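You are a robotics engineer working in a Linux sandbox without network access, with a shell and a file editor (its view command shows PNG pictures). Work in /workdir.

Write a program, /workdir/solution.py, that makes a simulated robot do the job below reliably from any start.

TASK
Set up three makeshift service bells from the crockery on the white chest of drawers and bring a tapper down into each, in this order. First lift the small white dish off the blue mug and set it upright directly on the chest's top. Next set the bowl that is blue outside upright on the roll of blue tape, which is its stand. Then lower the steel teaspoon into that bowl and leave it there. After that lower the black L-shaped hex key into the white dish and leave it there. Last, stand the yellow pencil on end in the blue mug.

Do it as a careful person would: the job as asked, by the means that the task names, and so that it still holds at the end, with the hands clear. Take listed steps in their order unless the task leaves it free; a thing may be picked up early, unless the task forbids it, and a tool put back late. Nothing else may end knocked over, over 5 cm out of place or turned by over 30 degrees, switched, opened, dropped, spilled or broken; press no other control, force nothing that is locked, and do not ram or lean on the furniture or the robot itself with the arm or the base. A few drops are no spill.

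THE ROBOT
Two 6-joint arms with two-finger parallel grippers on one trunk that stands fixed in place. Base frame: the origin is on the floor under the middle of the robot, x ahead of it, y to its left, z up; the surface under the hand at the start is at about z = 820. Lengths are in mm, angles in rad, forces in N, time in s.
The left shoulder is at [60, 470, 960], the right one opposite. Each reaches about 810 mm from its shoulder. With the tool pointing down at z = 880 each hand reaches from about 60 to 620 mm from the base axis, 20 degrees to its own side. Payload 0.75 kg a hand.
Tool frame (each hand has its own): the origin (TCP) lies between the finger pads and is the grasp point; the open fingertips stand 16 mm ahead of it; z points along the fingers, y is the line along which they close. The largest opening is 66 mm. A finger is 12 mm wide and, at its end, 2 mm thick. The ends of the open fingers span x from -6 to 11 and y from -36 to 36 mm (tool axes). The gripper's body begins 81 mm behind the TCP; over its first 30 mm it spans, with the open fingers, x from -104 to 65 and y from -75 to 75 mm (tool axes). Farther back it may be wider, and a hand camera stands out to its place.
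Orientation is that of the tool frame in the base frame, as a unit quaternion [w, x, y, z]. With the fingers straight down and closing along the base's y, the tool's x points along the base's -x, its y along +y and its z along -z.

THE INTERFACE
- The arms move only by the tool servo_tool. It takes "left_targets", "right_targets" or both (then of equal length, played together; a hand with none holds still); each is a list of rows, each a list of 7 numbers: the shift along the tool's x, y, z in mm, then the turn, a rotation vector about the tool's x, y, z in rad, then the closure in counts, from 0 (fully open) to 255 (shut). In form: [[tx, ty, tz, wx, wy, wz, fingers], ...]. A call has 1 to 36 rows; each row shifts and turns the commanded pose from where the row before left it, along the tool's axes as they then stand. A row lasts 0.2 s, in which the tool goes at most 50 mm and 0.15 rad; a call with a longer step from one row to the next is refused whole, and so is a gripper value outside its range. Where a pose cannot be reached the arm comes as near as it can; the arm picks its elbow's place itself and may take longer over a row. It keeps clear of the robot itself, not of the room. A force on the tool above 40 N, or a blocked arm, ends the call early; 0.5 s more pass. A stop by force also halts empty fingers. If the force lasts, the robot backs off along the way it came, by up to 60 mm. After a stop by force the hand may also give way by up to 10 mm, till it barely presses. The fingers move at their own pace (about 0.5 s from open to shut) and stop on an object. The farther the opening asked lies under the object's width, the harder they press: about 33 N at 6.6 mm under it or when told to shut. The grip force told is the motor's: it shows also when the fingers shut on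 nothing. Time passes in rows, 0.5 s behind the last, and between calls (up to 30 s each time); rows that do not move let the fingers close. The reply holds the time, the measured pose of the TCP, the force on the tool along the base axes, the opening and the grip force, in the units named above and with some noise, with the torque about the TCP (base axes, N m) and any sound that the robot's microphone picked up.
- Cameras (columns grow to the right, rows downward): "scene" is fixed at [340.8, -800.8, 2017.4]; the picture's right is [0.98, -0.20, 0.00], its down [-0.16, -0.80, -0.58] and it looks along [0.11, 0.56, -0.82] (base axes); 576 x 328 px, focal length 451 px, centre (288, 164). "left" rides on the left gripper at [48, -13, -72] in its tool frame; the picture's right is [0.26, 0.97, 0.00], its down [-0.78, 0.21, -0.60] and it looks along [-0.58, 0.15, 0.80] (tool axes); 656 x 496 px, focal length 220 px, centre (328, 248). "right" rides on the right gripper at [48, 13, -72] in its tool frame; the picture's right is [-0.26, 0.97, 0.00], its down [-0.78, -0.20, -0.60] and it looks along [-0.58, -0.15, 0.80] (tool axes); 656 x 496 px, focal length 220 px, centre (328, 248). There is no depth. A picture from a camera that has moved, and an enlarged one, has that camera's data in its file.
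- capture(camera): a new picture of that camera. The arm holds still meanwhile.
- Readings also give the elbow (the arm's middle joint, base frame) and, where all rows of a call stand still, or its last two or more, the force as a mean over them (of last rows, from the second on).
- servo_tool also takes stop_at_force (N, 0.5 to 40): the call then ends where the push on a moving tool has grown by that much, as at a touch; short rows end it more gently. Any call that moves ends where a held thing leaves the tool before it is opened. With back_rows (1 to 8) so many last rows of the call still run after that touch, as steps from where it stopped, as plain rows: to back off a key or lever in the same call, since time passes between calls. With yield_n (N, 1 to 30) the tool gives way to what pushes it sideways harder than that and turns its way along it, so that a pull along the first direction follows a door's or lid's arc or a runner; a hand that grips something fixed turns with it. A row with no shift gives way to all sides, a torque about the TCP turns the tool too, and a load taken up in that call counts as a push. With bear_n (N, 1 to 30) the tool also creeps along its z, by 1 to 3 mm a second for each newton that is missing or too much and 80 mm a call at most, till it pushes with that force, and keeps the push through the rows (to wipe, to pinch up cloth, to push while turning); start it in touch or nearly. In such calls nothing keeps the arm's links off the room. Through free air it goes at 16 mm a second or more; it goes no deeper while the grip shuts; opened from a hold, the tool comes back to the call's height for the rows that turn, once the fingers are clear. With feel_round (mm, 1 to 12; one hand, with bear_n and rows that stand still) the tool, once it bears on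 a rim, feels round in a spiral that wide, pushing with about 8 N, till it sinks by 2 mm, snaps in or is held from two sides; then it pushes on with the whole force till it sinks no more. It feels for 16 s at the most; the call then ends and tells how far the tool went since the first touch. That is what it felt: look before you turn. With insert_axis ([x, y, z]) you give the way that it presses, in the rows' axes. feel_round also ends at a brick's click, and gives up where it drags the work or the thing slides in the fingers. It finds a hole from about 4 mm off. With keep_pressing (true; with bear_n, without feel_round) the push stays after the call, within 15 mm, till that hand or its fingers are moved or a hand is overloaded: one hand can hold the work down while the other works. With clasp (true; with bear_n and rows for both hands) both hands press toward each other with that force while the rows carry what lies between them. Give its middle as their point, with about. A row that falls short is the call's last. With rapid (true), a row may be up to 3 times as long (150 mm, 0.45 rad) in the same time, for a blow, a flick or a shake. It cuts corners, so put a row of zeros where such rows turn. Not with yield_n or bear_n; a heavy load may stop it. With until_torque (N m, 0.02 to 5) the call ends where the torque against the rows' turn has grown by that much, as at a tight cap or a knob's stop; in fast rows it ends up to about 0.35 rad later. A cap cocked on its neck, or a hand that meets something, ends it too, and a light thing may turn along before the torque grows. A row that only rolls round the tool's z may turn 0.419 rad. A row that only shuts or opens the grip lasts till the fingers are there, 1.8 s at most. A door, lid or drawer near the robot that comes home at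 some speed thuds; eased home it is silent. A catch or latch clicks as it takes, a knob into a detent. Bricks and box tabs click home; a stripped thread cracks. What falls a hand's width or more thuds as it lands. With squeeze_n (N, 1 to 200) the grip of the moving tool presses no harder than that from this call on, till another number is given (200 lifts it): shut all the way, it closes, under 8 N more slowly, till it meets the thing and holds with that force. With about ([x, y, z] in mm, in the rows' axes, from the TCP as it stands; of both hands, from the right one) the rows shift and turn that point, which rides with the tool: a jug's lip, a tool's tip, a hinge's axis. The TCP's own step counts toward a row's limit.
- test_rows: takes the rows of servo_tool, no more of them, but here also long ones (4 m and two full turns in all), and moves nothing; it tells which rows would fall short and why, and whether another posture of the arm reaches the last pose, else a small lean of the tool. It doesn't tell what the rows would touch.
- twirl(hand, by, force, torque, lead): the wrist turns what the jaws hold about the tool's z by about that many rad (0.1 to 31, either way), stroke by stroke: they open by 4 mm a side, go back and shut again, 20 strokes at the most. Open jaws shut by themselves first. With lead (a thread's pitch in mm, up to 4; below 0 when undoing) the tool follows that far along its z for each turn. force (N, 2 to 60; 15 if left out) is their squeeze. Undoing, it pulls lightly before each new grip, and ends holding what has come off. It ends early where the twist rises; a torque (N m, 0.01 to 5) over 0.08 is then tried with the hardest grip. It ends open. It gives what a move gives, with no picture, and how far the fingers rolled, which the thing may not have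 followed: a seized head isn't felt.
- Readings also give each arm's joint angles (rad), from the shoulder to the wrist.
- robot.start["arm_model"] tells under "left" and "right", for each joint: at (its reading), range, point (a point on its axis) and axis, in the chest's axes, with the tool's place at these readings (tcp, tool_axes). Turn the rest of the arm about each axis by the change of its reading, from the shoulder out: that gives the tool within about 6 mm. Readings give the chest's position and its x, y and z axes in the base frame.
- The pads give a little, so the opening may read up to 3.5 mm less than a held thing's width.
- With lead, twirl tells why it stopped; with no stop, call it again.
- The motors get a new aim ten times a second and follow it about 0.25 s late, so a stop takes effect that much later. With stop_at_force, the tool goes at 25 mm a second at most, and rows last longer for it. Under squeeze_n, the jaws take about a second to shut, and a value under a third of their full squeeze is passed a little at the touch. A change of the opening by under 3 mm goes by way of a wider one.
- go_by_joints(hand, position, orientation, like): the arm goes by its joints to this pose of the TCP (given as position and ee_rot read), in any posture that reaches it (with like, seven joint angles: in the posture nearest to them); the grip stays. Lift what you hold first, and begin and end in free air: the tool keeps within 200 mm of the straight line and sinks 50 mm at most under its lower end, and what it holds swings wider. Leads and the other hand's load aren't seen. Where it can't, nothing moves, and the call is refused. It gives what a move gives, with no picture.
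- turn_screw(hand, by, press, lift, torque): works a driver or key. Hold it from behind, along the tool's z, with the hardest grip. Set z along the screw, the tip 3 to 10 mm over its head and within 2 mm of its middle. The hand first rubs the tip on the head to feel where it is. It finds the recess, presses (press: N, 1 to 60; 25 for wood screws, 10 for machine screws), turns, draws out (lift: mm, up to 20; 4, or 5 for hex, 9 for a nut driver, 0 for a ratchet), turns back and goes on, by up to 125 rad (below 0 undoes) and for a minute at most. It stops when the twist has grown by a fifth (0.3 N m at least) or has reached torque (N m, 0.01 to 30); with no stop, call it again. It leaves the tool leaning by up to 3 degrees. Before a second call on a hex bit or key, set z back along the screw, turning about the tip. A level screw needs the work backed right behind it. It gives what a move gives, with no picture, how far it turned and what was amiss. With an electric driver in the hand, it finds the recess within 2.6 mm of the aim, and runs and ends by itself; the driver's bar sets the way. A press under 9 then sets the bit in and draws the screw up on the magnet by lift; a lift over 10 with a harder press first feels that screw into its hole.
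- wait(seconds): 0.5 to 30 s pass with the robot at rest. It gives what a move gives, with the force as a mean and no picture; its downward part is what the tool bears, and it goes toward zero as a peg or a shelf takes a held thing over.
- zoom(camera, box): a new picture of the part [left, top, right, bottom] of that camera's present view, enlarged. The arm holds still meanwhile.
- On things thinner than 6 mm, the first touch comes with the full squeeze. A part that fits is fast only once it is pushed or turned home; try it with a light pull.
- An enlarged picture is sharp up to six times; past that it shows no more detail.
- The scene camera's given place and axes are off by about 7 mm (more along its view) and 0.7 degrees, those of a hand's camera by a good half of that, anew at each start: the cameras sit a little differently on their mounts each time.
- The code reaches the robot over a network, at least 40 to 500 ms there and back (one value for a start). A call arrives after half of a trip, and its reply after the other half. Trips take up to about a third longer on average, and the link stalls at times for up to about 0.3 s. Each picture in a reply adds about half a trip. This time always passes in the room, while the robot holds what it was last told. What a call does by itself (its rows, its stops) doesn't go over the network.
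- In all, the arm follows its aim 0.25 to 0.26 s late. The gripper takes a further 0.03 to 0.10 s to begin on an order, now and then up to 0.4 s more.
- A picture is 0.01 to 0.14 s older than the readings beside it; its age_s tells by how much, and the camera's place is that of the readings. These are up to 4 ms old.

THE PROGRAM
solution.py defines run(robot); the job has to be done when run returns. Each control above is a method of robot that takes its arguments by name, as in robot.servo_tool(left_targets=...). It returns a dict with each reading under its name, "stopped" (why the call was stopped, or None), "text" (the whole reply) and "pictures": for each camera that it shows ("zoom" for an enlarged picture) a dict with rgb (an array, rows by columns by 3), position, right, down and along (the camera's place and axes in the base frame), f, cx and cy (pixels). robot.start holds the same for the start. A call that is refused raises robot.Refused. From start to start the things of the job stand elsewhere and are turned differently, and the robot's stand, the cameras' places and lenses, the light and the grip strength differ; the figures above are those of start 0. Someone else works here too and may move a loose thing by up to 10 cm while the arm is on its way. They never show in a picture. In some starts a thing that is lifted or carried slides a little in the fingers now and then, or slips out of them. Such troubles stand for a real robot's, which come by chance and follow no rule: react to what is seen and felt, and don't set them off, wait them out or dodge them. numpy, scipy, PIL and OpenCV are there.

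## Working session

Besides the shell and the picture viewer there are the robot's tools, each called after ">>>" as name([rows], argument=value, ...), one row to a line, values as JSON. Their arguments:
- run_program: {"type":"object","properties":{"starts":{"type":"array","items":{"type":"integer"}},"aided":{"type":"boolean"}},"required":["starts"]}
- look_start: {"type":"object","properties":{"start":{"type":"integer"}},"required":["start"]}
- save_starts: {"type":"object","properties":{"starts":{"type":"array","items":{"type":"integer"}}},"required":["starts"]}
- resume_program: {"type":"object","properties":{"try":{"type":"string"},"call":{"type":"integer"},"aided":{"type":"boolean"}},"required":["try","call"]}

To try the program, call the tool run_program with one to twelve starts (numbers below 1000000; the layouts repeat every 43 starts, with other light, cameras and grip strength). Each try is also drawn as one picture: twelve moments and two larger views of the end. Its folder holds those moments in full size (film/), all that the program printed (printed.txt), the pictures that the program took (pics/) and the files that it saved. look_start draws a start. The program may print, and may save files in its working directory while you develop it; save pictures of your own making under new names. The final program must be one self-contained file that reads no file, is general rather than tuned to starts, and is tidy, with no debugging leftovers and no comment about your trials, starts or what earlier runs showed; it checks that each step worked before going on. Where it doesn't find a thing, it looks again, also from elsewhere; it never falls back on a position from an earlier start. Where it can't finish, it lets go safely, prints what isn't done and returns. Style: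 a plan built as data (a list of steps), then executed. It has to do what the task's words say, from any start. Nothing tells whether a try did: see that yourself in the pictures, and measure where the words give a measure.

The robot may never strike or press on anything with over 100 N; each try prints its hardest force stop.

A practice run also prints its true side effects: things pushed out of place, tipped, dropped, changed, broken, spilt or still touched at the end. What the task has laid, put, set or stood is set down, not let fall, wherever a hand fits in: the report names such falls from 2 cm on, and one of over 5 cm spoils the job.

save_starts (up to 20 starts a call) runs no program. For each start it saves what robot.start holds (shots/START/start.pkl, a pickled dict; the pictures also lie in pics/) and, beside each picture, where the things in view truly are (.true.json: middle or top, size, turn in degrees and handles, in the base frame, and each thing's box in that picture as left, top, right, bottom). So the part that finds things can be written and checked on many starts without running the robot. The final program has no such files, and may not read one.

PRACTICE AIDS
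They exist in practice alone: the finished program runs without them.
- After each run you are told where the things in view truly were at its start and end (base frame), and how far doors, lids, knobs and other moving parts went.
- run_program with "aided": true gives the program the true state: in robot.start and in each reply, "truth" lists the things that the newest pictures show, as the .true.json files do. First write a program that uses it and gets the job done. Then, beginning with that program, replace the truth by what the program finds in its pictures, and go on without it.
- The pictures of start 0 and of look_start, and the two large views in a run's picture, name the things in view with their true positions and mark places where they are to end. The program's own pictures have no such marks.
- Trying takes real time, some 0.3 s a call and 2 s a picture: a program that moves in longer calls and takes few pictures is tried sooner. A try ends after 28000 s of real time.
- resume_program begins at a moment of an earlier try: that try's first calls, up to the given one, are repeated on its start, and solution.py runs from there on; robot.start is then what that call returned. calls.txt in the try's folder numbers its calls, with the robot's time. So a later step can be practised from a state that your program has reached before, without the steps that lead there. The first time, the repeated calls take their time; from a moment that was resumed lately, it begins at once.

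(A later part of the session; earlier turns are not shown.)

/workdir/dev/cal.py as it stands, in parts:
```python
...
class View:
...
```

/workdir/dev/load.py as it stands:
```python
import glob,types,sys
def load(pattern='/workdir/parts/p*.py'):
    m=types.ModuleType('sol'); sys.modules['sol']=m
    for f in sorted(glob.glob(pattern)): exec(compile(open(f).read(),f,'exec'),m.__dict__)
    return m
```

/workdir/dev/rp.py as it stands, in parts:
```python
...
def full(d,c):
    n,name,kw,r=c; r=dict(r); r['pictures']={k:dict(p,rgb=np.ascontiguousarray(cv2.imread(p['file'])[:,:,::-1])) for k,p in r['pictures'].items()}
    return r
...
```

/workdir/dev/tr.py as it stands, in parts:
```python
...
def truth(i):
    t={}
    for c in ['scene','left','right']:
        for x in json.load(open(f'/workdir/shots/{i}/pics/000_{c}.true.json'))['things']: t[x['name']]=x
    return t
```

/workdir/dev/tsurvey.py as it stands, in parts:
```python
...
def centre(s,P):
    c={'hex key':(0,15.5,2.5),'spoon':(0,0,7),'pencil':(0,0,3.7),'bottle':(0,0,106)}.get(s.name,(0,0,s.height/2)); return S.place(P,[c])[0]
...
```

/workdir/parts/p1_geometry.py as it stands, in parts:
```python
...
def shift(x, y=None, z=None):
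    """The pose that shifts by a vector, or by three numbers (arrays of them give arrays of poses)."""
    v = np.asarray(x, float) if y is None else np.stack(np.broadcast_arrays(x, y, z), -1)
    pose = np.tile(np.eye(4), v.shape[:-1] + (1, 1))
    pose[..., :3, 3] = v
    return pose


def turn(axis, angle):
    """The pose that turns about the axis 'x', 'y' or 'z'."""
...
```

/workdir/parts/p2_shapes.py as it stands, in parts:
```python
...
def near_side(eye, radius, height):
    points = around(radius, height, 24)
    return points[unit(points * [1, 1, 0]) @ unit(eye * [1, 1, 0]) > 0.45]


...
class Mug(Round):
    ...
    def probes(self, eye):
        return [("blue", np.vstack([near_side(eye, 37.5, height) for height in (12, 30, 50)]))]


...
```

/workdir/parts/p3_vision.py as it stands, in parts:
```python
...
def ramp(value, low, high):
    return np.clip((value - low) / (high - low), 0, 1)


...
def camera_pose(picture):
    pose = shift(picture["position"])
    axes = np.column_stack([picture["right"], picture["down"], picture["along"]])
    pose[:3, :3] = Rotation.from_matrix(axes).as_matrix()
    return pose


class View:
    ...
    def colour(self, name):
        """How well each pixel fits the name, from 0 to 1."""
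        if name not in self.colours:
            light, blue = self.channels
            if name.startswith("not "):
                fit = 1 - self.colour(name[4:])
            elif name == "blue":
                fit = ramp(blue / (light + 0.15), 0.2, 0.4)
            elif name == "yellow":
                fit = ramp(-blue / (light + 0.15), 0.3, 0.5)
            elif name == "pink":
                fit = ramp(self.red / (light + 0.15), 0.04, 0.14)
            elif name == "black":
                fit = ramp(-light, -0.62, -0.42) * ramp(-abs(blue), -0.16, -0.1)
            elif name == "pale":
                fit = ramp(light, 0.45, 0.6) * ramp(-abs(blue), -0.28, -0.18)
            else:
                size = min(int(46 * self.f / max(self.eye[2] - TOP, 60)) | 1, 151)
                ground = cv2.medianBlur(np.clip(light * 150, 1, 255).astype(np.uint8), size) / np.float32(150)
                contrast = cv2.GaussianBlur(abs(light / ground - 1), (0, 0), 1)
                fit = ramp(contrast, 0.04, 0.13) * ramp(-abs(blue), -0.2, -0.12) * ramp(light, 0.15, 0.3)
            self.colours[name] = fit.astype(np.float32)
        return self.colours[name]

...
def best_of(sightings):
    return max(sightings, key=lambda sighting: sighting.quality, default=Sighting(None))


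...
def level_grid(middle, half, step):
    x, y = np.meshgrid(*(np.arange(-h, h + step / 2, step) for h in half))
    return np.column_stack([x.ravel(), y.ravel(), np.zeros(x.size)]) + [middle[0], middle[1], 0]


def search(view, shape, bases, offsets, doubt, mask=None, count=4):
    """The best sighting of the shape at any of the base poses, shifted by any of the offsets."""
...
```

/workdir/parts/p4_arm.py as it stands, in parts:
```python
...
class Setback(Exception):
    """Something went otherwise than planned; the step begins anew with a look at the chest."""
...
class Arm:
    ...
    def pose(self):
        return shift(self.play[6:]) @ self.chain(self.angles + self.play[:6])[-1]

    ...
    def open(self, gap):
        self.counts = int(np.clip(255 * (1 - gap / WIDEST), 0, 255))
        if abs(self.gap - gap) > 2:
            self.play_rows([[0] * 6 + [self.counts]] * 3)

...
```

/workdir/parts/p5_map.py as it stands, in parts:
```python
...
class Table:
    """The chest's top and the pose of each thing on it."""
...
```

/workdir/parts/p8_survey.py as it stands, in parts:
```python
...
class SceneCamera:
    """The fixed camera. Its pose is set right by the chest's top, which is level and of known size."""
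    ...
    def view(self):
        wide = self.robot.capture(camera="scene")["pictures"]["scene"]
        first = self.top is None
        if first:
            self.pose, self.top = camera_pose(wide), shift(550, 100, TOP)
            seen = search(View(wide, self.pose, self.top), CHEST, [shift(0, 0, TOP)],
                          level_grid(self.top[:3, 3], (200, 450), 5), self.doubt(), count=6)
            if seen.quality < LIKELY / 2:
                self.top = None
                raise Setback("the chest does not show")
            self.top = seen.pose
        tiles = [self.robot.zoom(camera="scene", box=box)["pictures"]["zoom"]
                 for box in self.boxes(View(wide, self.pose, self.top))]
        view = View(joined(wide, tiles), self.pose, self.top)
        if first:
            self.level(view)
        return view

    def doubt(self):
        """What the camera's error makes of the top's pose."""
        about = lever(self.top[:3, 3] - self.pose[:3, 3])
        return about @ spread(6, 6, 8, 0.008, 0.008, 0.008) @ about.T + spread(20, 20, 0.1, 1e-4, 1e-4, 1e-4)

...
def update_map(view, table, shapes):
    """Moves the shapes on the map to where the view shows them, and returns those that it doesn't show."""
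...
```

View /workdir/out/a.png

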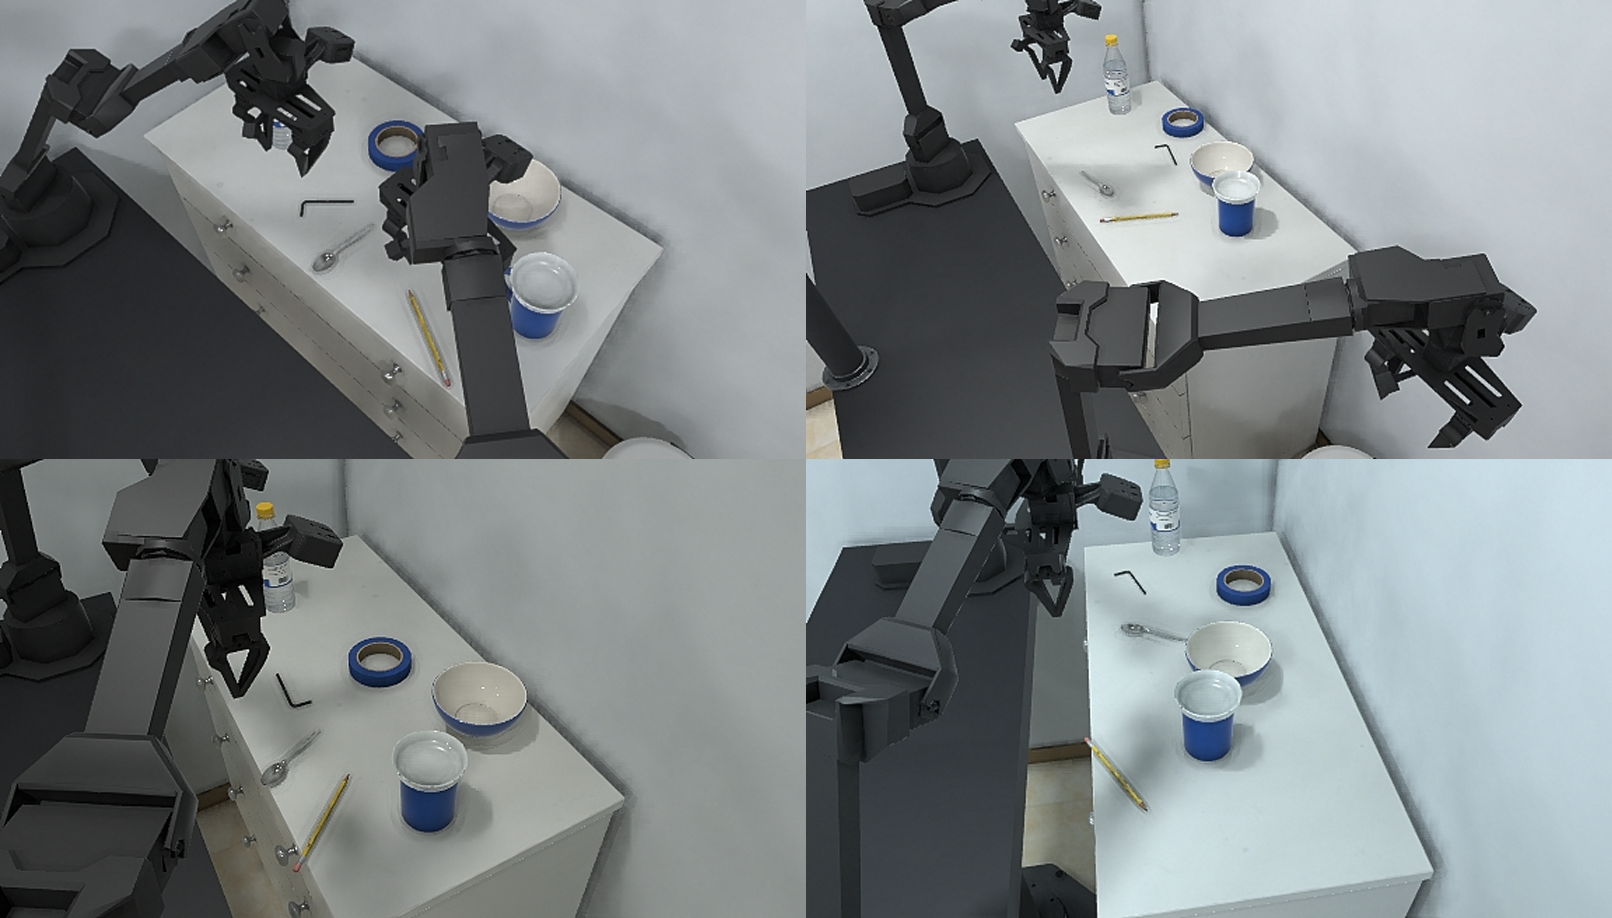

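```bash
cd /workdir; df -h . | tail -1; python - <<'EOF'
s=open('/tmp/tchest.py').read()
s=s.replace("if c[1]=='capture' and c[2]['camera']=='scene': return full(d,c)['pictures']['scene']","if c[1]=='capture' and c[2]['camera']=='scene': return full(d,c)['pictures']['scene'] if 'file' in c[3]['pictures']['scene'] else None")
s=s.replace("and 'start' in r: R","and 'start' in r and glob.glob('/workdir/runs/'+r+'/pics/*.png') and r[:3] not in('014','015','020','021','022'): R")
open('/tmp/tchest.py','w').write(s)
EOF
python /tmp/tchest.py
```

```text
/dev/vda        252G  3.7G   78G   5% /
018_start1 best k=23 q0.92 e5 | first good 0 n7 | bad q0.76 e64
017_start2 best k=0 q0.96 e11 | first good 0 n6 | bad q0.81 e170
013_start4 best k=1 q0.96 e3 | first good 0 n9 | bad q0.70 e54
013_start5 best k=0 q0.94 e23 | first good 0 n7 | bad q0.71 e232
013_start6 best k=11 q0.96 e3 | first good 0 n8 | bad q0.75 e194
013_start7 best k=14 q0.88 e9 | first good 0 n9 | bad q0.65 e77
018_start8 best k=18 q0.93 e14 | first good 0 n4 | bad q0.77 e114
018_start9 best k=19 q0.92 e9 | first good 0 n4 | bad q0.83 e94
013_start10 best k=5 q0.79 e8 | first good 0 n11 | bad q0.53 e89
013_start11 best k=6 q0.90 e14 | first good 0 n8 | bad q0.76 e64
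013_start12 best k=0 q0.93 e9 | first good 0 n2 | bad q0.75 e154
018_start13 best k=4 q0.92 e11 | first good 0 n7 | bad q0.80 e63
013_start14 best k=3 q0.92 e17 | first good 0 n12 | bad q0.67 e350
013_start15 best k=7 q0.97 e10 | first good 0 n8 | bad q0.72 e220
018_start16 best k=1 q0.91 e4 | first good 0 n8 | bad q0.68 e91
018_start17 best k=2 q0.91 e2 | first good 0 n12 | bad q0.72 e262
018_start18 best k=0 q0.94 e20 | first good 0 n5 | bad q0.70 e181
018_start19 best k=11 q0.95 e7 | first good 0 n5 | bad q0.73 e95
023_start20 best k=0 q0.91 e10 | first good 0 n10 | bad q0.72 e364
018_start22 best k=7 q0.90 e19 | first good 0 n3 | bad q0.80 e62
024_start24 best k=32 q0.88 e10 | first good 0 n9 | bad q0.70 e213
018_start25 best k=35 q0.98 e8 | first good 0 n5 | bad q0.82 e99
018_start26 best k=7 q0.81 e15 | first good 0 n9 | bad q0.57 e62
025_start27 best k=7 q0.98 e14 | first good 0 n6 | bad q0.79 e60
024_start28 best k=0 q0.90 e23 | first good 0 n11 | bad q0.77 e92
025_start30 best k=10 q0.97 e6 | first good 10 n6 | bad q0.86 e47
```

```bash
cd /workdir; cat > /tmp/tchest2.py <<'EOF'
import sys,time,os,glob,pickle; os.environ['OMP_NUM_THREADS']='1'; sys.path.insert(0,'/workdir/dev')
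from load import load; import numpy as np, cv2; cv2.setNumThreads(1); from tr import truth
S=load(); np.set_printoptions(precision=2,suppress=True,linewidth=200)
from multiprocessing import Pool
def one(i):
    st=pickle.load(open(f'/workdir/shots/{i}/start.pkl','rb')); wide=st['pictures']['scene']; T=truth(i)['white chest top']['top']
    cam=S.SceneCamera(None); cam.pose,cam.top=S.camera_pose(wide),S.shift(550,100,S.TOP)
    v=S.View(wide,cam.pose,cam.top); out=[]
    for n in (3,30):
        a=S.search(v,S.CHEST,[S.shift(0,0,S.TOP)],S.level_grid(cam.top[:3,3],(200,450),5),cam.doubt(),count=n)
        b=S.search(v,S.CHEST,[a.pose],np.outer(np.arange(-500,501,3),a.pose[:3,1]),cam.doubt(),count=10)
        out+=[(x.quality,np.linalg.norm(x.pose[:2,3]-T[:2])) for x in (a,b)]
    return i,out
ids=sorted(int(x) for x in os.listdir('/workdir/shots'))
for i,o in Pool(2).imap(one,ids):
    if max(e for q,e in o)>30: print(i,' | '.join('q%.2f e%.0f'%x for x in o),flush=True)
EOF
python /tmp/tchest2.py
```

```text
1 q0.75 e209 | q0.76 e127 | q0.88 e5 | q0.76 e127
12 q0.69 e196 | q0.68 e197 | q0.82 e9 | q0.68 e196
26 q0.54 e94 | q0.53 e94 | q0.55 e94 | q0.53 e94
30 q0.81 e121 | q0.96 e6 | q0.96 e6 | q0.96 e6
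57 q0.63 e362 | q0.80 e21 | q0.80 e21 | q0.80 e21
```

```bash
cd /workdir; cp -r parts bak/parts_d; python - <<'EOF'
import sys; sys.path.insert(0,'dev'); from ed import *
cut('p8_survey','        first = self.top is None\n','        tiles = [','''        first = self.top is None
        if first:
            self.find_top(wide)
''')
sub('p8_survey','''    def doubt(self):
        """What the camera's error''','''    def find_top(self, picture):
        """Searches for the top all over the room, and then along its own length, which its edges tell least."""
        self.pose, self.top = camera_pose(picture), shift(550, 100, TOP)
        view, doubt = View(picture, self.pose, self.top), self.doubt()
        seen = search(view, CHEST, [shift(0, 0, TOP)], level_grid((550, 100), (200, 450), 5), doubt, count=40)
        if seen.quality < LIKELY / 2:
            self.top = None
            raise Setback("the chest does not show")
        offsets = np.outer(np.arange(-500, 501, 3), seen.pose[:3, 1])
        self.top = best_of([seen, search(view, CHEST, [seen.pose], offsets, doubt, count=10)]).pose

    def doubt(self):
        """What the camera's error''')
sub('p3_vision','''            elif name == "yellow":''','''            elif name == "bluish":
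                fit = ramp(blue / (light + 0.15), 0.08, 0.22)
            elif name == "yellow":''')
sub('p2_shapes','''return [("blue", np.vstack([near_side(eye, 37.5, height)''','''return [("bluish", np.vstack([near_side(eye, 37.5, height)''')
EOF
cat /tmp/cache.py; cat /tmp/rep.py; cat runs/025_start27/notes.txt | head -60
```

```text
import sys; sys.path.insert(0,'dev'); from tsurvey import *
os.makedirs('/tmp/sv',exist_ok=True)
for pat in sys.argv[1:]:
  for d in sorted(glob.glob('/workdir/runs/'+pat)):
    run=os.path.basename(d); r=R(); cam=S.SceneCamera(r); cam.boxes=lambda v:range(1,len(r.p))
    for n,(r.p,T) in enumerate(surveys(run)):
        v=cam.view(); pickle.dump((dict(rgb=v.rgb,f=v.f,cx=v.centre[0]+.5,cy=v.centre[1]+.5),v.pose,cam.top,T),open('/tmp/sv/%s_%02d.pkl'%(run,n),'wb'))
        if n==0: print(run[-7:],np.rint(cam.top[:2,3]-T['white chest top']['top'][:2]),'%.1f'%(np.arctan2(cam.top[1,0],cam.top[0,0])*57),end='; ')
import sys; sys.path.insert(0,'/workdir/dev')
from rp import *; from load import load; import harness
S=load(); np.set_printoptions(precision=1,suppress=True,linewidth=200)
def replay(run,stop,quiet=True):
    r=Replay(run,stop); S.note=(lambda *a:None) if quiet else harness.noter(S,r,sys.stdout); job=S.Job(r)
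    try: job.run()
    except End as e: print(e,r.n)
    return job,r
   9 map mug? 0.46 dish? 0.87 bowl? 1.00 tape? 0.98 bott? 0.72 
   9 map penc? 1.00 hex ? 1.00 spoo? 0.81 
   9 MAP mug [460 -83 819] t0 | dish [460 -83 913] t0 | bowl [520  68 820] t0 | tape [660 271 820] t0 | bott [461 504 819] t0 | penc [382   4 819] t0 | hex  [414 219 820] t0 | spoo [342 175 820] t0
   9 TRUTH dish [470 -81 926] y90 t0 | bowl [530  69 854] y90 t0 | tape [669 272 832] y-152 t0 | poon [348 178 827] y92 t0 |  key [439 225 822] y-71 t0 | ncil [392   5 824] y-99 t0 | mug [470 -63 867] y90 t0 
   9 MOVE dish left 0.8 [346.6 319.1 820. ] tilt 34 
  11 locate 0.89 [-0.2 -0.5  0.1 -1.8 -0.6 -1.1] [-6.2  3.3 -2.3] 
  15 locate 0.89 [-0.1 -0.3  0.1 -1.6 -0.5 -1.2] [-5.1  1.8 -2.7] 
  15 find dish 0.98/0.82/2.42 [-0.7 -0.   0.6 -0.  -0.  -0. ]  @ [470 -81] z[914 937] y90 t0
  18 locate 0.89 [-0.1 -0.3  0.2 -1.4 -0.6 -1.3] [-5.5  1.9 -2.1] 
  18 find dish 0.94/0.79/2.42 [-0.3  0.   0.3 -0.   0.  -0. ]  @ [470 -81] z[914 937] y90 t0
  23 descend [23.2  6.6  0.1] [-1.2 -0.9  0.1 -0.1 -0.1 -0.4] 
  24 shut 3.0 [-0.4 -0.3 -0.1 -0.2 -0.  -0.3]  @ [469 -79] z[912 940] y92 t2
  24 slide [0. 0. 0.] 1181.0013398459355 
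  26 load dish 0.98 0.58 [-1.3  0.9 -1.2  1.1  0.3  0.8] gap 3.0  @ [467 -76] z[958 985] y92 t1
  26 locate 0.93 [-0.1 -0.4  0.2 -1.5 -0.6 -1.2] [-5.6  1.8 -2. ] 
  31 load dish 0.81 0.57 [-0.7 -0.7  2.1  0.9 -1.9  1.5] gap 2.7  @ [354 323] z[851 876] y93 t1
  31 locate 0.86 [ 0.  -0.3  0.4 -1.2 -0.9 -1.6] [-7.5  3.5  1.2] 
  34 load dish 0.87 0.57 [-0.1 -0.5  1.3  0.6 -0.5  0.8] gap 2.7  @ [356 320] z[848 877] y93 t3
  34 locate 0.91 [ 0.  -0.3  0.4 -1.4 -0.9 -1.6] [-6.9  4.1  1.4] 
  36 descend [15.8  6.4  0.1] [-0.6 -0.7  0.1 -0.2  0.4  0.2] 
  45 touch [13.1 10.6  6.9  4.2  2.5  0.5 -1.5 -1.7 -2.5 -2.7] 
  46 release [ 1.2 -0.4 -2.8 -0.4 -0.3  0.4]  @ [356 319] z[818 848] y92 t3
  54 map mug? 0.54 dish 0.97 bowl 1.00 tape 0.98 bott 0.73 
  54 map penc 1.00 hex  1.00 spoo 0.81 
  54 MAP bowl [520  67 820] t0 | tape [660 271 820] t0 | bott [461 504 820] t0 | penc [382   4 819] t0 | hex  [414 219 820] t0 | spoo [342 175 820] t0 | dish [350 316 819] t0 | mug [460 -82 820] t0
  54 TRUTH dish [359 318 831] y90 t0 | bowl [530  69 854] y90 t0 | tape [669 272 832] y-152 t0 | poon [348 178 827] y92 t0 |  key [439 225 822] y-71 t0 | ncil [392   5 824] y-99 t0 | mug [470 -63 867] y90 t0 
  54 MOVE bowl left 0.0 None tilt 18 
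  57 locate 0.89 [-0.2 -0.2  0.4 -1.5 -1.4 -1.3] [-9.2  5.   0.4] 
  57 find bowl 1.00/0.89/2.44 [-0.4  0.2  0.7 -0.   0.1  0.1]  @ [530  69] z[820 888] y90 t0
  60 locate 0.92 [-0.1 -0.1  0.3 -1.3 -1.4 -1.5] [-9.8  4.9  0.3] 
  60 find bowl 1.00/0.84/2.44 [-0.2  0.1  0.3  0.   0.   0. ]  @ [530  69] z[820 888] y90 t0
  64 descend [26.1  7.2 -0.2] [-1.1 -1.4 -0.2 -0.3 -0.  -0.2] 
  65 shut 9.7 [-0.2  0.5 -1.9 -0.3  0.1  0.1]  @ [529  66] z[819 891] y86 t1
  65 slide [0. 0. 0.] 1017.8204726819546 
  67 load bowl 0.96 0.59 [-1.9  0.2 -0.4  0.7  1.1  1.9] gap 9.7  @ [525  69] z[850 927] y85 t3
  67 locate 0.88 [-0.1 -0.1  0.3 -1.5 -1.4 -1.3] [-10.    4.7   0.3] 
  71 load bowl 0.99 0.59 [-0.  -0.2  0.2  0.2  0.   0. ] gap 9.7  @ [666 271] z[879 951] y87 t1
  71 locate 0.99 [ 0.   0.1  0.1 -2.1 -1.3 -0.8] [-10.5   5.7   0.4] 
  71 find tape 1.00/0.34/0.60 [0.1 0.1 0.2 0.  0.  0. ]  @ [666 271] z[879 951] y87 t1
  76 find tape 0.99/0.33/0.60 [-0.3 -1.1 -0.   0.   0.   0. ]  @ [666 271] z[879 951] y87 t1
  79 load bowl 1.00 0.59 [-0.  -0.1  0.1  0.1 -0.   0. ] gap 9.7  @ [668 272] z[871 939] y88 t0
  79 locate 0.99 [-0.   0.1  0.2 -2.  -1.3 -0.9] [-10.4   5.2   0.5] 
  80 load bowl 0.99 0.59 [-0. -0. -0.  0. -0. -0.] gap 9.7  @ [668 272] z[870 939] y88 t0
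  80 locate 0.99 [-0.1  0.1  0.2 -1.9 -1.3 -1. ] [-10.2   5.1   0.6] 
  82 descend [21.8  5.6  0.1] [ 0.3 -1.3  0.1 -0.1 -0.1 -0. ] 
  88 touch [13.1  8.2  4.4  0.4 -0.3 -1.5 -1.7] 
  89 release [ 1.3  0.1 -1.7 -0.2 -0.3  0.5]  @ [670 273] z[834 907] y88 t2
  97 map mug? 0.51 dish 0.97 bowl 1.00 tape? 0.53 bott 0.73 
  97 map penc 1.00 hex  1.00 spoo 0.78 
  97 MAP bott [461 504 819] t0 | penc [382   4 819] t0 | hex  [414 219 820] t0 | spoo [342 175 820] t0 | dish [350 316 819] t0 | bowl [661 272 837] t0 | mug [460 -83 820] t0 | tape [661 271 820] t0
  97 TRUTH dish [359 318 831] y90 t0 | bowl [670 273 871] y88 t2 | tape [670 273 832] y-152 t0 | poon [348 178 827] y92 t0 |  key [439 225 822] y-71 t0 | ncil [392   5 824] y-99 t0 | mug [470 -63 867] y90 t0 
  97 MOVE spoon left 0.5 HEM tilt 0 
 102 locate 0.83 [ 0.   0.   0.1 -1.9 -0.9 -1. ] [-9.1  2.3  1. ] 
 102 find spoon 0.82/1.00/2.05 [-8.5 -0.5 -0.4 -0.1 -0.  -5.2]  @ [348 178] z[820 834] y92 t0
 106 locate 0.84 [ 0.1  0.   0.1 -2.  -0.6 -0.9] [-8.2  2.3  0.3] 
 106 find spoon 0.74/1.00/1.78 [-0.1  0.9 -0.1 -0.   0.   0. ]  @ [348 178] z[820 834] y92 t0
 109 descend [6.2 0.6] [ 0.4  0.7  0.6  0.1 -0.3 -0.1] 
 114 touch [9.6 4.9 0.8 1.1 0.9 1.1] 
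 116 shut 7.4 [-0.4  0.8  1.6  0.2 -0.1 -0.6]  @ [343 179] z[817 837] y92 t10
 116 slide [0. 0. 0.] 966.2790112296213 
```

```bash
cd /workdir; ls /tmp/sv | cut -c1-11 | uniq | tr '\n' ' '; timeout 500 python /tmp/cache.py 025_start27 025_start30 024_* 023_start20 2>&1 | tail -3; echo; timeout 400 python dev/tsv.py 025_start27 025_start30
```

```text
006_start10 006_start11 006_start12 006_start1_ 006_start2_ 006_start3_ 006_start4_ 006_start5_ 006_start6_ 006_start7_ 006_start8_ 006_start9_ 008_start0_ 008_start1_ 008_start2_ 008_start3_ 009_start0_ 009_start10 009_start11 009_start12 009_start1_ 009_start2_ 009_start3_ 009_start4_ 009_start5_ 009_start6_ 009_start7_ 009_start9_ start27 [-9. -1.] -0.0; start30 [ 6. -2.] 0.0; start24 [ 4. 10.] 0.0; start28 [ 0. -1.] 0.0; start20 [3. 6.] 0.0; 
Still running in the background as job /tmp/bash_jobs.1000/06997df29b13 (pid 5344).
```

```bash
cd /workdir; cat /tmp/bash_jobs.1000/06997df29b13/stderr | tail; ls /tmp/sv | grep -c 025; ps aux --sort=-%cpu | head -5; uptime
```

```text
39
USER       PID %CPU %MEM    VSZ   RSS TTY      STAT START   TIME COMMAND
root      5420  0.5  0.0      0     0 ?        I    23:25   0:00 [kworker/0:2-virtio_vsock]
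root         1  0.4  0.3  68752 13592 ?        S<Ll 16:46   1:49 /process_api --firecracker-init --addr 0.0.0.0:2024 --max-ws-buffer-size 32768 --block-local-connections --log-vsock-port 5002 --control-vsock-port 5001 --listen-vsock-port 2024 --tcp-readiness-only --auth-required
 23:28:21 up  6:42,  0 users,  load average: 0.25, 0.81, 0.75
```

```bash
cd /workdir; ls /tmp/sv | grep 025 | tr '\n' ' '; cat > /tmp/tm.py <<'EOF'
import sys; sys.path.insert(0,'/workdir/dev'); from tsurvey import *
from multiprocessing import Pool
def one(f):
    pic,cam,top,T=pickle.load(open(f,'rb')); v=S.View(pic,cam,top); t0=time.time(); table=S.Table(top); seen={}
    S.note=lambda *a:seen.update(a[1])
    S.update_map(v,table,S.ROUND_THINGS); base=top[:3,3]-T['white chest top']['top']; out=[]
    for s,x in seen.items():
        if N[s.name] not in T: out.append('%s(%.2f)?'%(s.name[:4],x.quality)); continue
        t=T[N[s.name]]; P=table.things.get(s)
        e=np.zeros(3)+99 if P is None else centre(s,P)-t['centre']-base+(S.turn('z',t['yaw']*S.DEG)[:3,0]*18.5 if s is S.MUG else 0)
        if s is S.MUG or np.linalg.norm(e)>9 or x.quality<0.6: out.append('%s %.2f/%.2f/%.2f e%.0f'%(s.name[:4],x.support,x.share,x.colour,np.linalg.norm(e))+(' h%.0f'%(np.arctan2(P[1,0],P[0,0])*57.3-t['yaw']) if s is S.MUG and P is not None else ''))
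    return f[8:-4]+' %.0fs '%(time.time()-t0)+' | '.join(out)
fs=[f for p in sys.argv[1:] for f in sorted(glob.glob('/tmp/sv/%s.pkl'%p))]
for l in Pool(2).imap(one,fs): print(l,flush=True)
EOF
timeout 500 python /tmp/tm.py '025_start27_0[0-3]' '025_start30_00' '02[34]*_00' '006*_00' '009*_01'
```

```text
025_start27_00.pkl 025_start27_01.pkl 025_start27_02.pkl 025_start27_03.pkl 025_start27_04.pkl 025_start27_05.pkl 025_start27_06.pkl 025_start27_07.pkl 025_start27_08.pkl 025_start27_09.pkl 025_start27_10.pkl 025_start27_11.pkl 025_start27_12.pkl 025_start27_13.pkl 025_start27_14.pkl 025_start27_15.pkl 025_start27_16.pkl 025_start27_17.pkl 025_start27_18.pkl 025_start27_19.pkl 025_start27_20.pkl 025_start27_21.pkl 025_start27_22.pkl 025_start27_23.pkl 025_start27_24.pkl 025_start27_25.pkl 025_start27_26.pkl 025_start27_27.pkl 025_start27_28.pkl 025_start27_29.pkl 025_start27_30.pkl 025_start27_31.pkl 025_start27_32.pkl 025_start27_33.pkl 025_start27_34.pkl 025_start30_00.pkl 025_start30_01.pkl 025_start30_02.pkl 025_start30_03.pkl 025_start27_00 5s mug 0.99/1.01/0.93 e1 h0 | bott(0.72)?
025_start27_01 8s mug 0.95/1.00/0.95 e1 h0
025_start27_02 19s mug 0.96/1.00/0.95 e1 h0 | bowl 0.00/0.00/0.00 e171 | tape 0.00/0.00/0.00 e171 | bott 0.00/0.00/0.00 e171
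025_start27_03 22s mug 0.96/1.00/0.95 e1 h0 | tape 0.00/0.00/0.00 e171
025_start30_00 5s mug 0.99/1.39/0.98 e3 h-15 | bott 0.00/0.00/0.00 e171
023_start20_00 8s mug 0.99/1.00/0.98 e2 h0
024_start24_00 5s mug 1.00/1.30/0.99 e3 h-30 | bott(0.72)?
024_start28_00 5s mug 1.00/1.34/0.99 e3 h0 | bott(0.64)?
006_start10_00 5s mug 0.99/1.42/0.98 e4 h-30 | bott(0.67)?
006_start11_00 6s mug 0.99/1.25/0.99 e2 h-45 | bott(0.74)?
006_start12_00 5s mug 1.00/1.25/0.98 e1 h-30 | bott 0.00/0.00/0.00 e171
006_start1_00 6s mug 1.00/1.34/0.98 e3 h0 | bott 0.00/0.00/0.00 e171
006_start2_00 9s mug 0.99/1.25/0.99 e1 h0
006_start3_00 6s mug 1.00/1.26/0.99 e2 h-15
006_start4_00 8s mug 1.00/1.27/0.99 e2 h15
006_start5_00 6s mug 1.00/1.16/0.98 e1 h15
006_start6_00 8s mug 1.00/1.24/0.99 e2 h15
006_start7_00 8s mug 1.00/1.33/0.98 e3 h-30 | bott(0.50)?
006_start8_00 7s mug 1.00/1.02/0.91 e1 h-15
006_start9_00 7s mug 0.99/1.20/0.99 e1 h-15 | bott 0.50/0.50/0.91 e6
009_start0_01 8s mug 0.99/1.00/0.98 e2 h0
009_start10_01 8s mug 0.97/1.00/0.98 e4 h-16 | bott(0.67)?
009_start11_01 10s mug 0.98/1.00/0.99 e2 h0 | bott(0.72)?
009_start12_01 8s mug 0.98/1.00/0.98 e1 h0 | bott 0.00/0.00/0.00 e171
009_start1_01 10s mug 0.99/1.00/0.98 e3 h-1 | bott(0.00)?
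009_start2_01 9s mug 0.99/1.00/0.99 e2 h0
009_start3_01 6s mug 0.99/1.00/0.99 e2 h0
009_start4_01 8s mug 0.99/1.00/0.99 e2 h0
009_start5_01 10s mug 0.95/1.00/0.98 e1 h0
009_start6_01 7s mug 0.98/1.00/0.99 e2 h0
009_start7_01 10s mug 1.00/1.00/0.98 e3 h0 | bott(0.50)?
009_start9_01 9s mug 0.99/1.00/0.99 e2 h0 | bott 0.50/0.50/0.91 e6
```

>>> run_program(starts=[18,25,26,8,13,27,30,21,23,29,31,24], aided=true)

```text
start 18: the program ran to its end; ended at 479 s after 277 calls; force stops 0; side effects: none; picture: runs/027_start18/film.png
truly, at the start (base frame, mm): small dish middle [520.0, -191.0, 926.0], turned 90.0 degrees; white chest top top [561.0, 100.0, 820.0], turned -90.0 degrees; cereal bowl middle [682.0, -122.0, 854.0], turned -13.0 degrees; masking tape middle [538.0, 174.0, 832.0], turned 11.0 degrees; teaspoon middle [384.0, 5.0, 827.0], turned -139.0 degrees; hex key middle [401.0, 123.0, 822.0], turned 142.0 degrees; pencil middle [400.0, -151.0, 824.0], turned 86.0 degrees; mug middle [520.0, -173.0, 867.0], turned 90.0 degrees; lid middle [520.0, 399.0, 1030.0], turned -110.0 degrees; water bottle middle [520.0, 399.0, 926.0], turned -110.0 degrees
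truly, at the end (base frame, mm): small dish middle [474.0, -89.0, 831.0], turned 17.0 degrees; white chest top top [561.0, 100.0, 820.0], turned -90.0 degrees; cereal bowl middle [538.0, 171.0, 871.0], turned -34.0 degrees; masking tape middle [538.0, 171.0, 832.0], turned 11.0 degrees; teaspoon middle [564.0, 177.0, 883.0], turned -165.0 degrees; hex key middle [482.0, -100.0, 838.0], turned 134.0 degrees; pencil middle [534.0, -207.0, 898.0], turned 147.0 degrees; mug middle [520.0, -177.0, 867.0], turned 88.0 degrees
truly, parts that move: top white chest drawer slides from 0 (shut) to 343 (open) mm: 0 at the start, 0 to 0 on the way, 0 at the end; second white chest drawer slides from 0 (shut) to 343 (open) mm: 0 at the start, 0 to 0 on the way, 0 at the end
The three bells are set up, each with its tapper.

start 25: the program ran to its end; ended at 723 s after 341 calls; force stops 0; side effects: none; picture: runs/027_start25/film.png
truly, at the start (base frame, mm): small dish middle [470.0, -223.0, 926.0], turned 90.0 degrees; white chest top top [511.0, 100.0, 820.0], turned -90.0 degrees; cereal bowl middle [576.0, -57.0, 854.0], turned -176.0 degrees; masking tape middle [545.0, 117.0, 832.0], turned 41.0 degrees; teaspoon middle [363.0, 14.0, 827.0], turned 6.0 degrees; hex key middle [401.0, 135.0, 822.0], turned 158.0 degrees; pencil middle [344.0, -167.0, 824.0], turned 102.0 degrees; mug middle [470.0, -205.0, 867.0], turned 90.0 degrees; lid middle [470.0, 367.0, 1030.0], turned -110.0 degrees; water bottle middle [470.0, 367.0, 926.0], turned -110.0 degrees
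truly, at the end (base frame, mm): small dish middle [421.0, -82.0, 831.0], turned 169.0 degrees; white chest top top [511.0, 100.0, 820.0], turned -90.0 degrees; cereal bowl middle [545.0, 120.0, 871.0], turned -174.0 degrees; masking tape middle [545.0, 119.0, 832.0], turned 41.0 degrees; teaspoon middle [552.0, 95.0, 882.0], turned 106.0 degrees; hex key middle [436.0, -89.0, 838.0], turned 149.0 degrees; pencil middle [472.0, -242.0, 898.0], turned -87.0 degrees; mug middle [470.0, -205.0, 867.0], turned 91.0 degrees; lid middle [470.0, 367.0, 1030.0], turned -110.0 degrees; water bottle middle [470.0, 367.0, 926.0], turned -110.0 degrees
truly, parts that move: top white chest drawer slides from 0 (shut) to 343 (open) mm: 0 at the start, 0 to 0 on the way, 0 at the end; second white chest drawer slides from 0 (shut) to 343 (open) mm: 0 at the start, 0 to 0 on the way, 0 at the end
Setback: the dish has slipped from the fingers.
Setback: the dish is not where it was.
Setback: the dish is not where it was.
Setback: the dish is not where it was.
Setback: the spoon has slipped from the fingers.
The three bells are set up, each with its tapper.

start 26: the program ran to its end; ended at 490 s after 291 calls; force stops 0; side effects: none; picture: runs/027_start26/film.png
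truly, at the start (base frame, mm): small dish middle [470.0, -261.0, 926.0], turned 90.0 degrees; white chest top top [511.0, 100.0, 820.0], turned -90.0 degrees; cereal bowl middle [622.0, -109.0, 854.0], turned 64.0 degrees; masking tape middle [595.0, 147.0, 832.0], turned 63.0 degrees; teaspoon middle [365.0, 57.0, 827.0], turned 179.0 degrees; hex key middle [404.0, 143.0, 822.0], turned 132.0 degrees; pencil middle [334.0, -160.0, 824.0], turned 62.0 degrees; mug middle [470.0, -243.0, 867.0], turned 90.0 degrees; lid middle [470.0, 329.0, 1030.0], turned -110.0 degrees; water bottle middle [470.0, 329.0, 926.0], turned -110.0 degrees
truly, at the end (base frame, mm): small dish middle [504.0, 52.0, 831.0], turned 81.0 degrees; white chest top top [511.0, 100.0, 820.0], turned -90.0 degrees; cereal bowl middle [597.0, 147.0, 870.0], turned 75.0 degrees; masking tape middle [597.0, 147.0, 832.0], turned 63.0 degrees; teaspoon middle [617.0, 143.0, 885.0], turned 165.0 degrees; hex key middle [517.0, 49.0, 838.0], turned 165.0 degrees; pencil middle [478.0, -277.0, 897.0], turned 117.0 degrees; mug middle [470.0, -243.0, 867.0], turned 90.0 degrees; lid middle [470.0, 329.0, 1030.0], turned -110.0 degrees; water bottle middle [470.0, 329.0, 926.0], turned -110.0 degrees
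truly, parts that move: top white chest drawer slides from 0 (shut) to 343 (open) mm: 0 at the start, 0 to 0 on the way, 0 at the end; second white chest drawer slides from 0 (shut) to 343 (open) mm: 0 at the start, 0 to 0 on the way, 0 at the end
The three bells are set up, each with its tapper.

start 8: the program ran to its end; ended at 550 s after 326 calls; force stops 0; side effects: none; picture: runs/027_start8/film.png
truly, at the start (base frame, mm): small dish middle [520.0, -317.0, 926.0], turned 90.0 degrees; white chest top top [561.0, 100.0, 820.0], turned -90.0 degrees; cereal bowl middle [655.0, -173.0, 854.0], turned 173.0 degrees; masking tape middle [541.0, 102.0, 832.0], turned -29.0 degrees; teaspoon middle [397.0, -83.0, 827.0], turned 12.0 degrees; hex key middle [425.0, -21.0, 822.0], turned 4.0 degrees; pencil middle [401.0, -272.0, 824.0], turned -61.0 degrees; mug middle [520.0, -299.0, 867.0], turned 90.0 degrees; lid middle [520.0, 273.0, 1030.0], turned -110.0 degrees; water bottle middle [520.0, 273.0, 926.0], turned -110.0 degrees
truly, at the end (base frame, mm): small dish middle [446.0, -170.0, 831.0], turned 105.0 degrees; white chest top top [561.0, 100.0, 820.0], turned -90.0 degrees; cereal bowl middle [538.0, 106.0, 870.0], turned 171.0 degrees; masking tape middle [538.0, 106.0, 832.0], turned -30.0 degrees; teaspoon middle [562.0, 97.0, 883.0], turned 166.0 degrees; hex key middle [432.0, -171.0, 838.0], turned -1.0 degrees; pencil middle [519.0, -336.0, 898.0], turned 96.0 degrees; mug middle [520.0, -299.0, 867.0], turned 90.0 degrees; lid middle [520.0, 273.0, 1030.0], turned -110.0 degrees
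truly, parts that move: top white chest drawer slides from 0 (shut) to 343 (open) mm: 0 at the start, 0 to 0 on the way, 0 at the end; second white chest drawer slides from 0 (shut) to 343 (open) mm: 0 at the start, 0 to 0 on the way, 0 at the end
The three bells are set up, each with its tapper.

start 13: the program ran to its end; ended at 548 s after 333 calls; force stops 0; side effects: none; picture: runs/027_start13/film.png
truly, at the start (base frame, mm): small dish middle [520.0, -295.0, 926.0], turned 90.0 degrees; white chest top top [561.0, 100.0, 820.0], turned -90.0 degrees; cereal bowl middle [580.0, -145.0, 854.0], turned 90.0 degrees; masking tape middle [622.0, 45.0, 832.0], turned 116.0 degrees; teaspoon middle [360.0, -111.0, 827.0], turned 98.0 degrees; hex key middle [454.0, 99.0, 822.0], turned 6.0 degrees; pencil middle [413.0, -165.0, 824.0], turned -93.0 degrees; mug middle [520.0, -277.0, 867.0], turned 90.0 degrees; lid middle [520.0, 295.0, 1030.0], turned -110.0 degrees; water bottle middle [520.0, 295.0, 926.0], turned -110.0 degrees
truly, at the end (base frame, mm): small dish middle [420.0, -3.0, 831.0], turned 143.0 degrees; white chest top top [561.0, 100.0, 820.0], turned -90.0 degrees; cereal bowl middle [622.0, 46.0, 870.0], turned 88.0 degrees; masking tape middle [622.0, 46.0, 832.0], turned 116.0 degrees; teaspoon middle [645.0, 34.0, 884.0], turned 165.0 degrees; hex key middle [422.0, -17.0, 838.0], turned 104.0 degrees; pencil middle [527.0, -278.0, 898.0], turned -106.0 degrees; mug middle [520.0, -277.0, 867.0], turned 90.0 degrees
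truly, parts that move: top white chest drawer slides from 0 (shut) to 343 (open) mm: 0 at the start, 0 to 0 on the way, 0 at the end; second white chest drawer slides from 0 (shut) to 343 (open) mm: 0 at the start, 0 to 0 on the way, 0 at the end
The three bells are set up, each with its tapper.

start 27: the program ran to its end; ended at 469 s after 275 calls; force stops 1, the hardest at 40 N; side effects: none; picture: runs/027_start27/film.png
truly, at the start (base frame, mm): small dish middle [470.0, -81.0, 926.0], turned 90.0 degrees; white chest top top [511.0, 300.0, 820.0], turned -90.0 degrees; cereal bowl middle [530.0, 69.0, 854.0], turned 90.0 degrees; masking tape middle [669.0, 272.0, 832.0], turned -152.0 degrees; teaspoon middle [348.0, 178.0, 827.0], turned 92.0 degrees; hex key middle [439.0, 225.0, 822.0], turned -71.0 degrees; pencil middle [392.0, 5.0, 824.0], turned -99.0 degrees; mug middle [470.0, -63.0, 867.0], turned 90.0 degrees; lid middle [470.0, 509.0, 1030.0], turned -110.0 degrees
truly, at the end (base frame, mm): small dish middle [358.0, 317.0, 831.0], turned 92.0 degrees; white chest top top [511.0, 300.0, 820.0], turned -90.0 degrees; cereal bowl middle [664.0, 277.0, 870.0], turned 88.0 degrees; masking tape middle [664.0, 277.0, 832.0], turned -152.0 degrees; teaspoon middle [684.0, 258.0, 879.0], turned 135.0 degrees; hex key middle [358.0, 330.0, 839.0], turned -75.0 degrees; pencil middle [483.0, -94.0, 898.0], turned 148.0 degrees; mug middle [470.0, -63.0, 867.0], turned 90.0 degrees
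truly, parts that move: top white chest drawer slides from 0 (shut) to 343 (open) mm: 0 at the start, 0 to 0 on the way, 0 at the end; second white chest drawer slides from 0 (shut) to 343 (open) mm: 0 at the start, 0 to 0 on the way, 0 at the end
Setback: the spoon has slipped from the fingers.
The three bells are set up, each with its tapper.

start 30: the program ran to its end; ended at 427 s after 235 calls; force stops 0; side effects: none; picture: runs/027_start30/film.png
truly, at the start (base frame, mm): small dish middle [470.0, -81.0, 926.0], turned 90.0 degrees; white chest top top [511.0, 100.0, 820.0], turned -90.0 degrees; cereal bowl middle [530.0, 69.0, 854.0], turned 90.0 degrees; masking tape middle [611.0, 327.0, 832.0], turned -146.0 degrees; teaspoon middle [416.0, 204.0, 827.0], turned 158.0 degrees; hex key middle [379.0, 383.0, 822.0], turned 107.0 degrees; pencil middle [320.0, -117.0, 824.0], turned -61.0 degrees; mug middle [470.0, -63.0, 867.0], turned 90.0 degrees; lid middle [470.0, 509.0, 1030.0], turned -110.0 degrees; water bottle middle [470.0, 509.0, 926.0], turned -110.0 degrees
truly, at the end (base frame, mm): small dish middle [365.0, 12.0, 831.0], turned 105.0 degrees; white chest top top [511.0, 100.0, 820.0], turned -90.0 degrees; cereal bowl middle [612.0, 328.0, 870.0], turned 103.0 degrees; masking tape middle [612.0, 328.0, 832.0], turned -146.0 degrees; teaspoon middle [634.0, 314.0, 883.0], turned 151.0 degrees; hex key middle [369.0, -5.0, 838.0], turned 105.0 degrees; pencil middle [465.0, -63.0, 898.0], turned -92.0 degrees; mug middle [469.0, -63.0, 867.0], turned 90.0 degrees
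truly, parts that move: top white chest drawer slides from 0 (shut) to 343 (open) mm: 0 at the start, 0 to 0 on the way, 0 at the end; second white chest drawer slides from 0 (shut) to 343 (open) mm: 0 at the start, 0 to 0 on the way, 0 at the end
Setback: the bowl is not where it was.
The three bells are set up, each with its tapper.

start 21: the program ran to its end; ended at 484 s after 244 calls; force stops 0; side effects: none; picture: runs/027_start21/film.png
truly, at the start (base frame, mm): small dish middle [470.0, -103.0, 926.0], turned 90.0 degrees; white chest top top [511.0, 200.0, 820.0], turned -90.0 degrees; cereal bowl middle [530.0, 47.0, 854.0], turned 90.0 degrees; masking tape middle [649.0, 213.0, 832.0], turned 178.0 degrees; teaspoon middle [363.0, 220.0, 827.0], turned -26.0 degrees; hex key middle [344.0, 348.0, 822.0], turned -22.0 degrees; pencil middle [362.0, 26.0, 824.0], turned 157.0 degrees; mug middle [470.0, -85.0, 867.0], turned 90.0 degrees; lid middle [470.0, 487.0, 1030.0], turned -110.0 degrees; water bottle middle [470.0, 487.0, 926.0], turned -110.0 degrees
truly, at the end (base frame, mm): small dish middle [357.0, -99.0, 831.0], turned 103.0 degrees; white chest top top [511.0, 200.0, 820.0], turned -90.0 degrees; cereal bowl middle [649.0, 213.0, 871.0], turned 94.0 degrees; masking tape middle [649.0, 213.0, 832.0], turned 178.0 degrees; teaspoon middle [666.0, 217.0, 886.0], turned -179.0 degrees; hex key middle [359.0, -112.0, 838.0], turned 104.0 degrees; pencil middle [471.0, -84.0, 899.0], turned 79.0 degrees; mug middle [469.0, -85.0, 867.0], turned 90.0 degrees
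truly, parts that move: top white chest drawer slides from 0 (shut) to 343 (open) mm: 0 at the start, 0 to 0 on the way, 0 at the end; second white chest drawer slides from 0 (shut) to 343 (open) mm: 0 at the start, 0 to 0 on the way, 0 at the end
Setback: the bowl is not where it was.
The three bells are set up, each with its tapper.

start 23: the program ran to its end; ended at 550 s after 282 calls; force stops 1, the hardest at 40 N; side effects: none; picture: runs/027_start23/film.png
truly, at the start (base frame, mm): small dish middle [470.0, -4.0, 926.0], turned 90.0 degrees; white chest top top [511.0, 300.0, 820.0], turned -90.0 degrees; cereal bowl middle [640.0, 122.0, 854.0], turned 4.0 degrees; masking tape middle [473.0, 343.0, 832.0], turned 161.0 degrees; teaspoon middle [431.0, 138.0, 827.0], turned 9.0 degrees; hex key middle [325.0, 375.0, 822.0], turned -89.0 degrees; pencil middle [400.0, -14.0, 824.0], turned -97.0 degrees; mug middle [470.0, 14.0, 867.0], turned 90.0 degrees; lid middle [470.0, 586.0, 1030.0], turned -110.0 degrees; water bottle middle [470.0, 586.0, 926.0], turned -110.0 degrees
truly, at the end (base frame, mm): small dish middle [370.0, 240.0, 831.0], turned 95.0 degrees; white chest top top [511.0, 300.0, 820.0], turned -90.0 degrees; cereal bowl middle [474.0, 341.0, 870.0], turned 4.0 degrees; masking tape middle [474.0, 341.0, 832.0], turned 160.0 degrees; teaspoon middle [449.0, 334.0, 883.0], turned 15.0 degrees; hex key middle [367.0, 258.0, 839.0], turned -88.0 degrees; pencil middle [489.0, -9.0, 898.0], turned -13.0 degrees; mug middle [470.0, 14.0, 867.0], turned 90.0 degrees
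truly, parts that move: top white chest drawer slides from 0 (shut) to 343 (open) mm: 0 at the start, 0 to 0 on the way, 0 at the end; second white chest drawer slides from 0 (shut) to 343 (open) mm: 0 at the start, 0 to 0 on the way, 0 at the end
Setback: the hex key has slipped from the fingers.
Setback: the hex key has slipped from the fingers.
The three bells are set up, each with its tapper.

start 29: the program ran to its end; ended at 442 s after 261 calls; force stops 2, the hardest at 40 N; side effects: none; picture: runs/027_start29/film.png
truly, at the start (base frame, mm): small dish middle [470.0, -110.0, 926.0], turned 90.0 degrees; white chest top top [511.0, 200.0, 820.0], turned -90.0 degrees; cereal bowl middle [614.0, 60.0, 854.0], turned -5.0 degrees; masking tape middle [636.0, 238.0, 832.0], turned 176.0 degrees; teaspoon middle [439.0, 41.0, 827.0], turned 49.0 degrees; hex key middle [365.0, 259.0, 822.0], turned -152.0 degrees; pencil middle [317.0, -54.0, 824.0], turned -107.0 degrees; mug middle [470.0, -92.0, 867.0], turned 90.0 degrees; lid middle [470.0, 480.0, 1030.0], turned -110.0 degrees
truly, at the end (base frame, mm): small dish middle [403.0, 171.0, 831.0], turned 136.0 degrees; white chest top top [511.0, 200.0, 820.0], turned -90.0 degrees; cereal bowl middle [636.0, 237.0, 870.0], turned -2.0 degrees; masking tape middle [636.0, 237.0, 832.0], turned 176.0 degrees; teaspoon middle [653.0, 219.0, 883.0], turned 136.0 degrees; hex key middle [416.0, 178.0, 838.0], turned -150.0 degrees; pencil middle [484.0, -122.0, 898.0], turned 149.0 degrees; mug middle [470.0, -92.0, 867.0], turned 90.0 degrees
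truly, parts that move: top white chest drawer slides from 0 (shut) to 343 (open) mm: 0 at the start, 0 to 0 on the way, 0 at the end; second white chest drawer slides from 0 (shut) to 343 (open) mm: 0 at the start, 0 to 0 on the way, 0 at the end
Setback: the fingers have no sound grip on the hex key.
The three bells are set up, each with its tapper.

start 31: the program ran to its end; ended at 407 s after 250 calls; force stops 0; side effects: none; picture: runs/027_start31/film.png
truly, at the start (base frame, mm): small dish middle [470.0, -192.0, 926.0], turned 90.0 degrees; white chest top top [511.0, 200.0, 820.0], turned -90.0 degrees; cereal bowl middle [542.0, 4.0, 854.0], turned -85.0 degrees; masking tape middle [568.0, 223.0, 832.0], turned 100.0 degrees; teaspoon middle [339.0, 31.0, 827.0], turned 3.0 degrees; hex key middle [366.0, 229.0, 822.0], turned 180.0 degrees; pencil middle [360.0, -170.0, 824.0], turned -52.0 degrees; mug middle [470.0, -174.0, 867.0], turned 90.0 degrees; lid middle [470.0, 398.0, 1030.0], turned -110.0 degrees; water bottle middle [470.0, 398.0, 926.0], turned -110.0 degrees
truly, at the end (base frame, mm): small dish middle [394.0, -63.0, 831.0], turned 108.0 degrees; white chest top top [511.0, 200.0, 820.0], turned -90.0 degrees; cereal bowl middle [568.0, 224.0, 871.0], turned -54.0 degrees; masking tape middle [568.0, 224.0, 832.0], turned 100.0 degrees; teaspoon middle [569.0, 196.0, 884.0], turned 88.0 degrees; hex key middle [406.0, -69.0, 838.0], turned 150.0 degrees; pencil middle [464.0, -174.0, 898.0], turned -59.0 degrees; mug middle [470.0, -174.0, 867.0], turned 91.0 degrees; lid middle [470.0, 398.0, 1030.0], turned -110.0 degrees; water bottle middle [470.0, 398.0, 926.0], turned -110.0 degrees
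truly, parts that move: top white chest drawer slides from 0 (shut) to 343 (open) mm: 0 at the start, 0 to 0 on the way, 0 at the end; second white chest drawer slides from 0 (shut) to 343 (open) mm: 0 at the start, 0 to 0 on the way, 0 at the end
The three bells are set up, each with its tapper.

start 24: the program ran to its end; ended at 423 s after 278 calls; force stops 1, the hardest at 40 N; side effects: none; picture: runs/027_start24/film.png
truly, at the start (base frame, mm): small dish middle [564.0, -40.0, 926.0], turned 90.0 degrees; white chest top top [511.0, 200.0, 820.0], turned -90.0 degrees; cereal bowl middle [630.0, 128.0, 854.0], turned 92.0 degrees; masking tape middle [645.0, 351.0, 832.0], turned 46.0 degrees; teaspoon middle [332.0, 132.0, 827.0], turned -132.0 degrees; hex key middle [441.0, 254.0, 822.0], turned 3.0 degrees; pencil middle [397.0, -43.0, 824.0], turned -155.0 degrees; mug middle [564.0, -22.0, 867.0], turned 90.0 degrees
truly, at the end (base frame, mm): small dish middle [504.0, 88.0, 831.0], turned 85.0 degrees; white chest top top [511.0, 200.0, 820.0], turned -90.0 degrees; cereal bowl middle [645.0, 351.0, 871.0], turned 92.0 degrees; masking tape middle [645.0, 351.0, 832.0], turned 46.0 degrees; teaspoon middle [670.0, 357.0, 883.0], turned -166.0 degrees; hex key middle [506.0, 75.0, 838.0], turned 105.0 degrees; pencil middle [565.0, -38.0, 913.0], turned -115.0 degrees; mug middle [565.0, -23.0, 867.0], turned 89.0 degrees
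truly, parts that move: top white chest drawer slides from 0 (shut) to 343 (open) mm: 0 at the start, 0 to 0 on the way, 0 at the end; second white chest drawer slides from 0 (shut) to 343 (open) mm: 0 at the start, 0 to 0 on the way, 0 at the end
Setback: the dish is not where it was.
The three bells are set up, each with its tapper.
```

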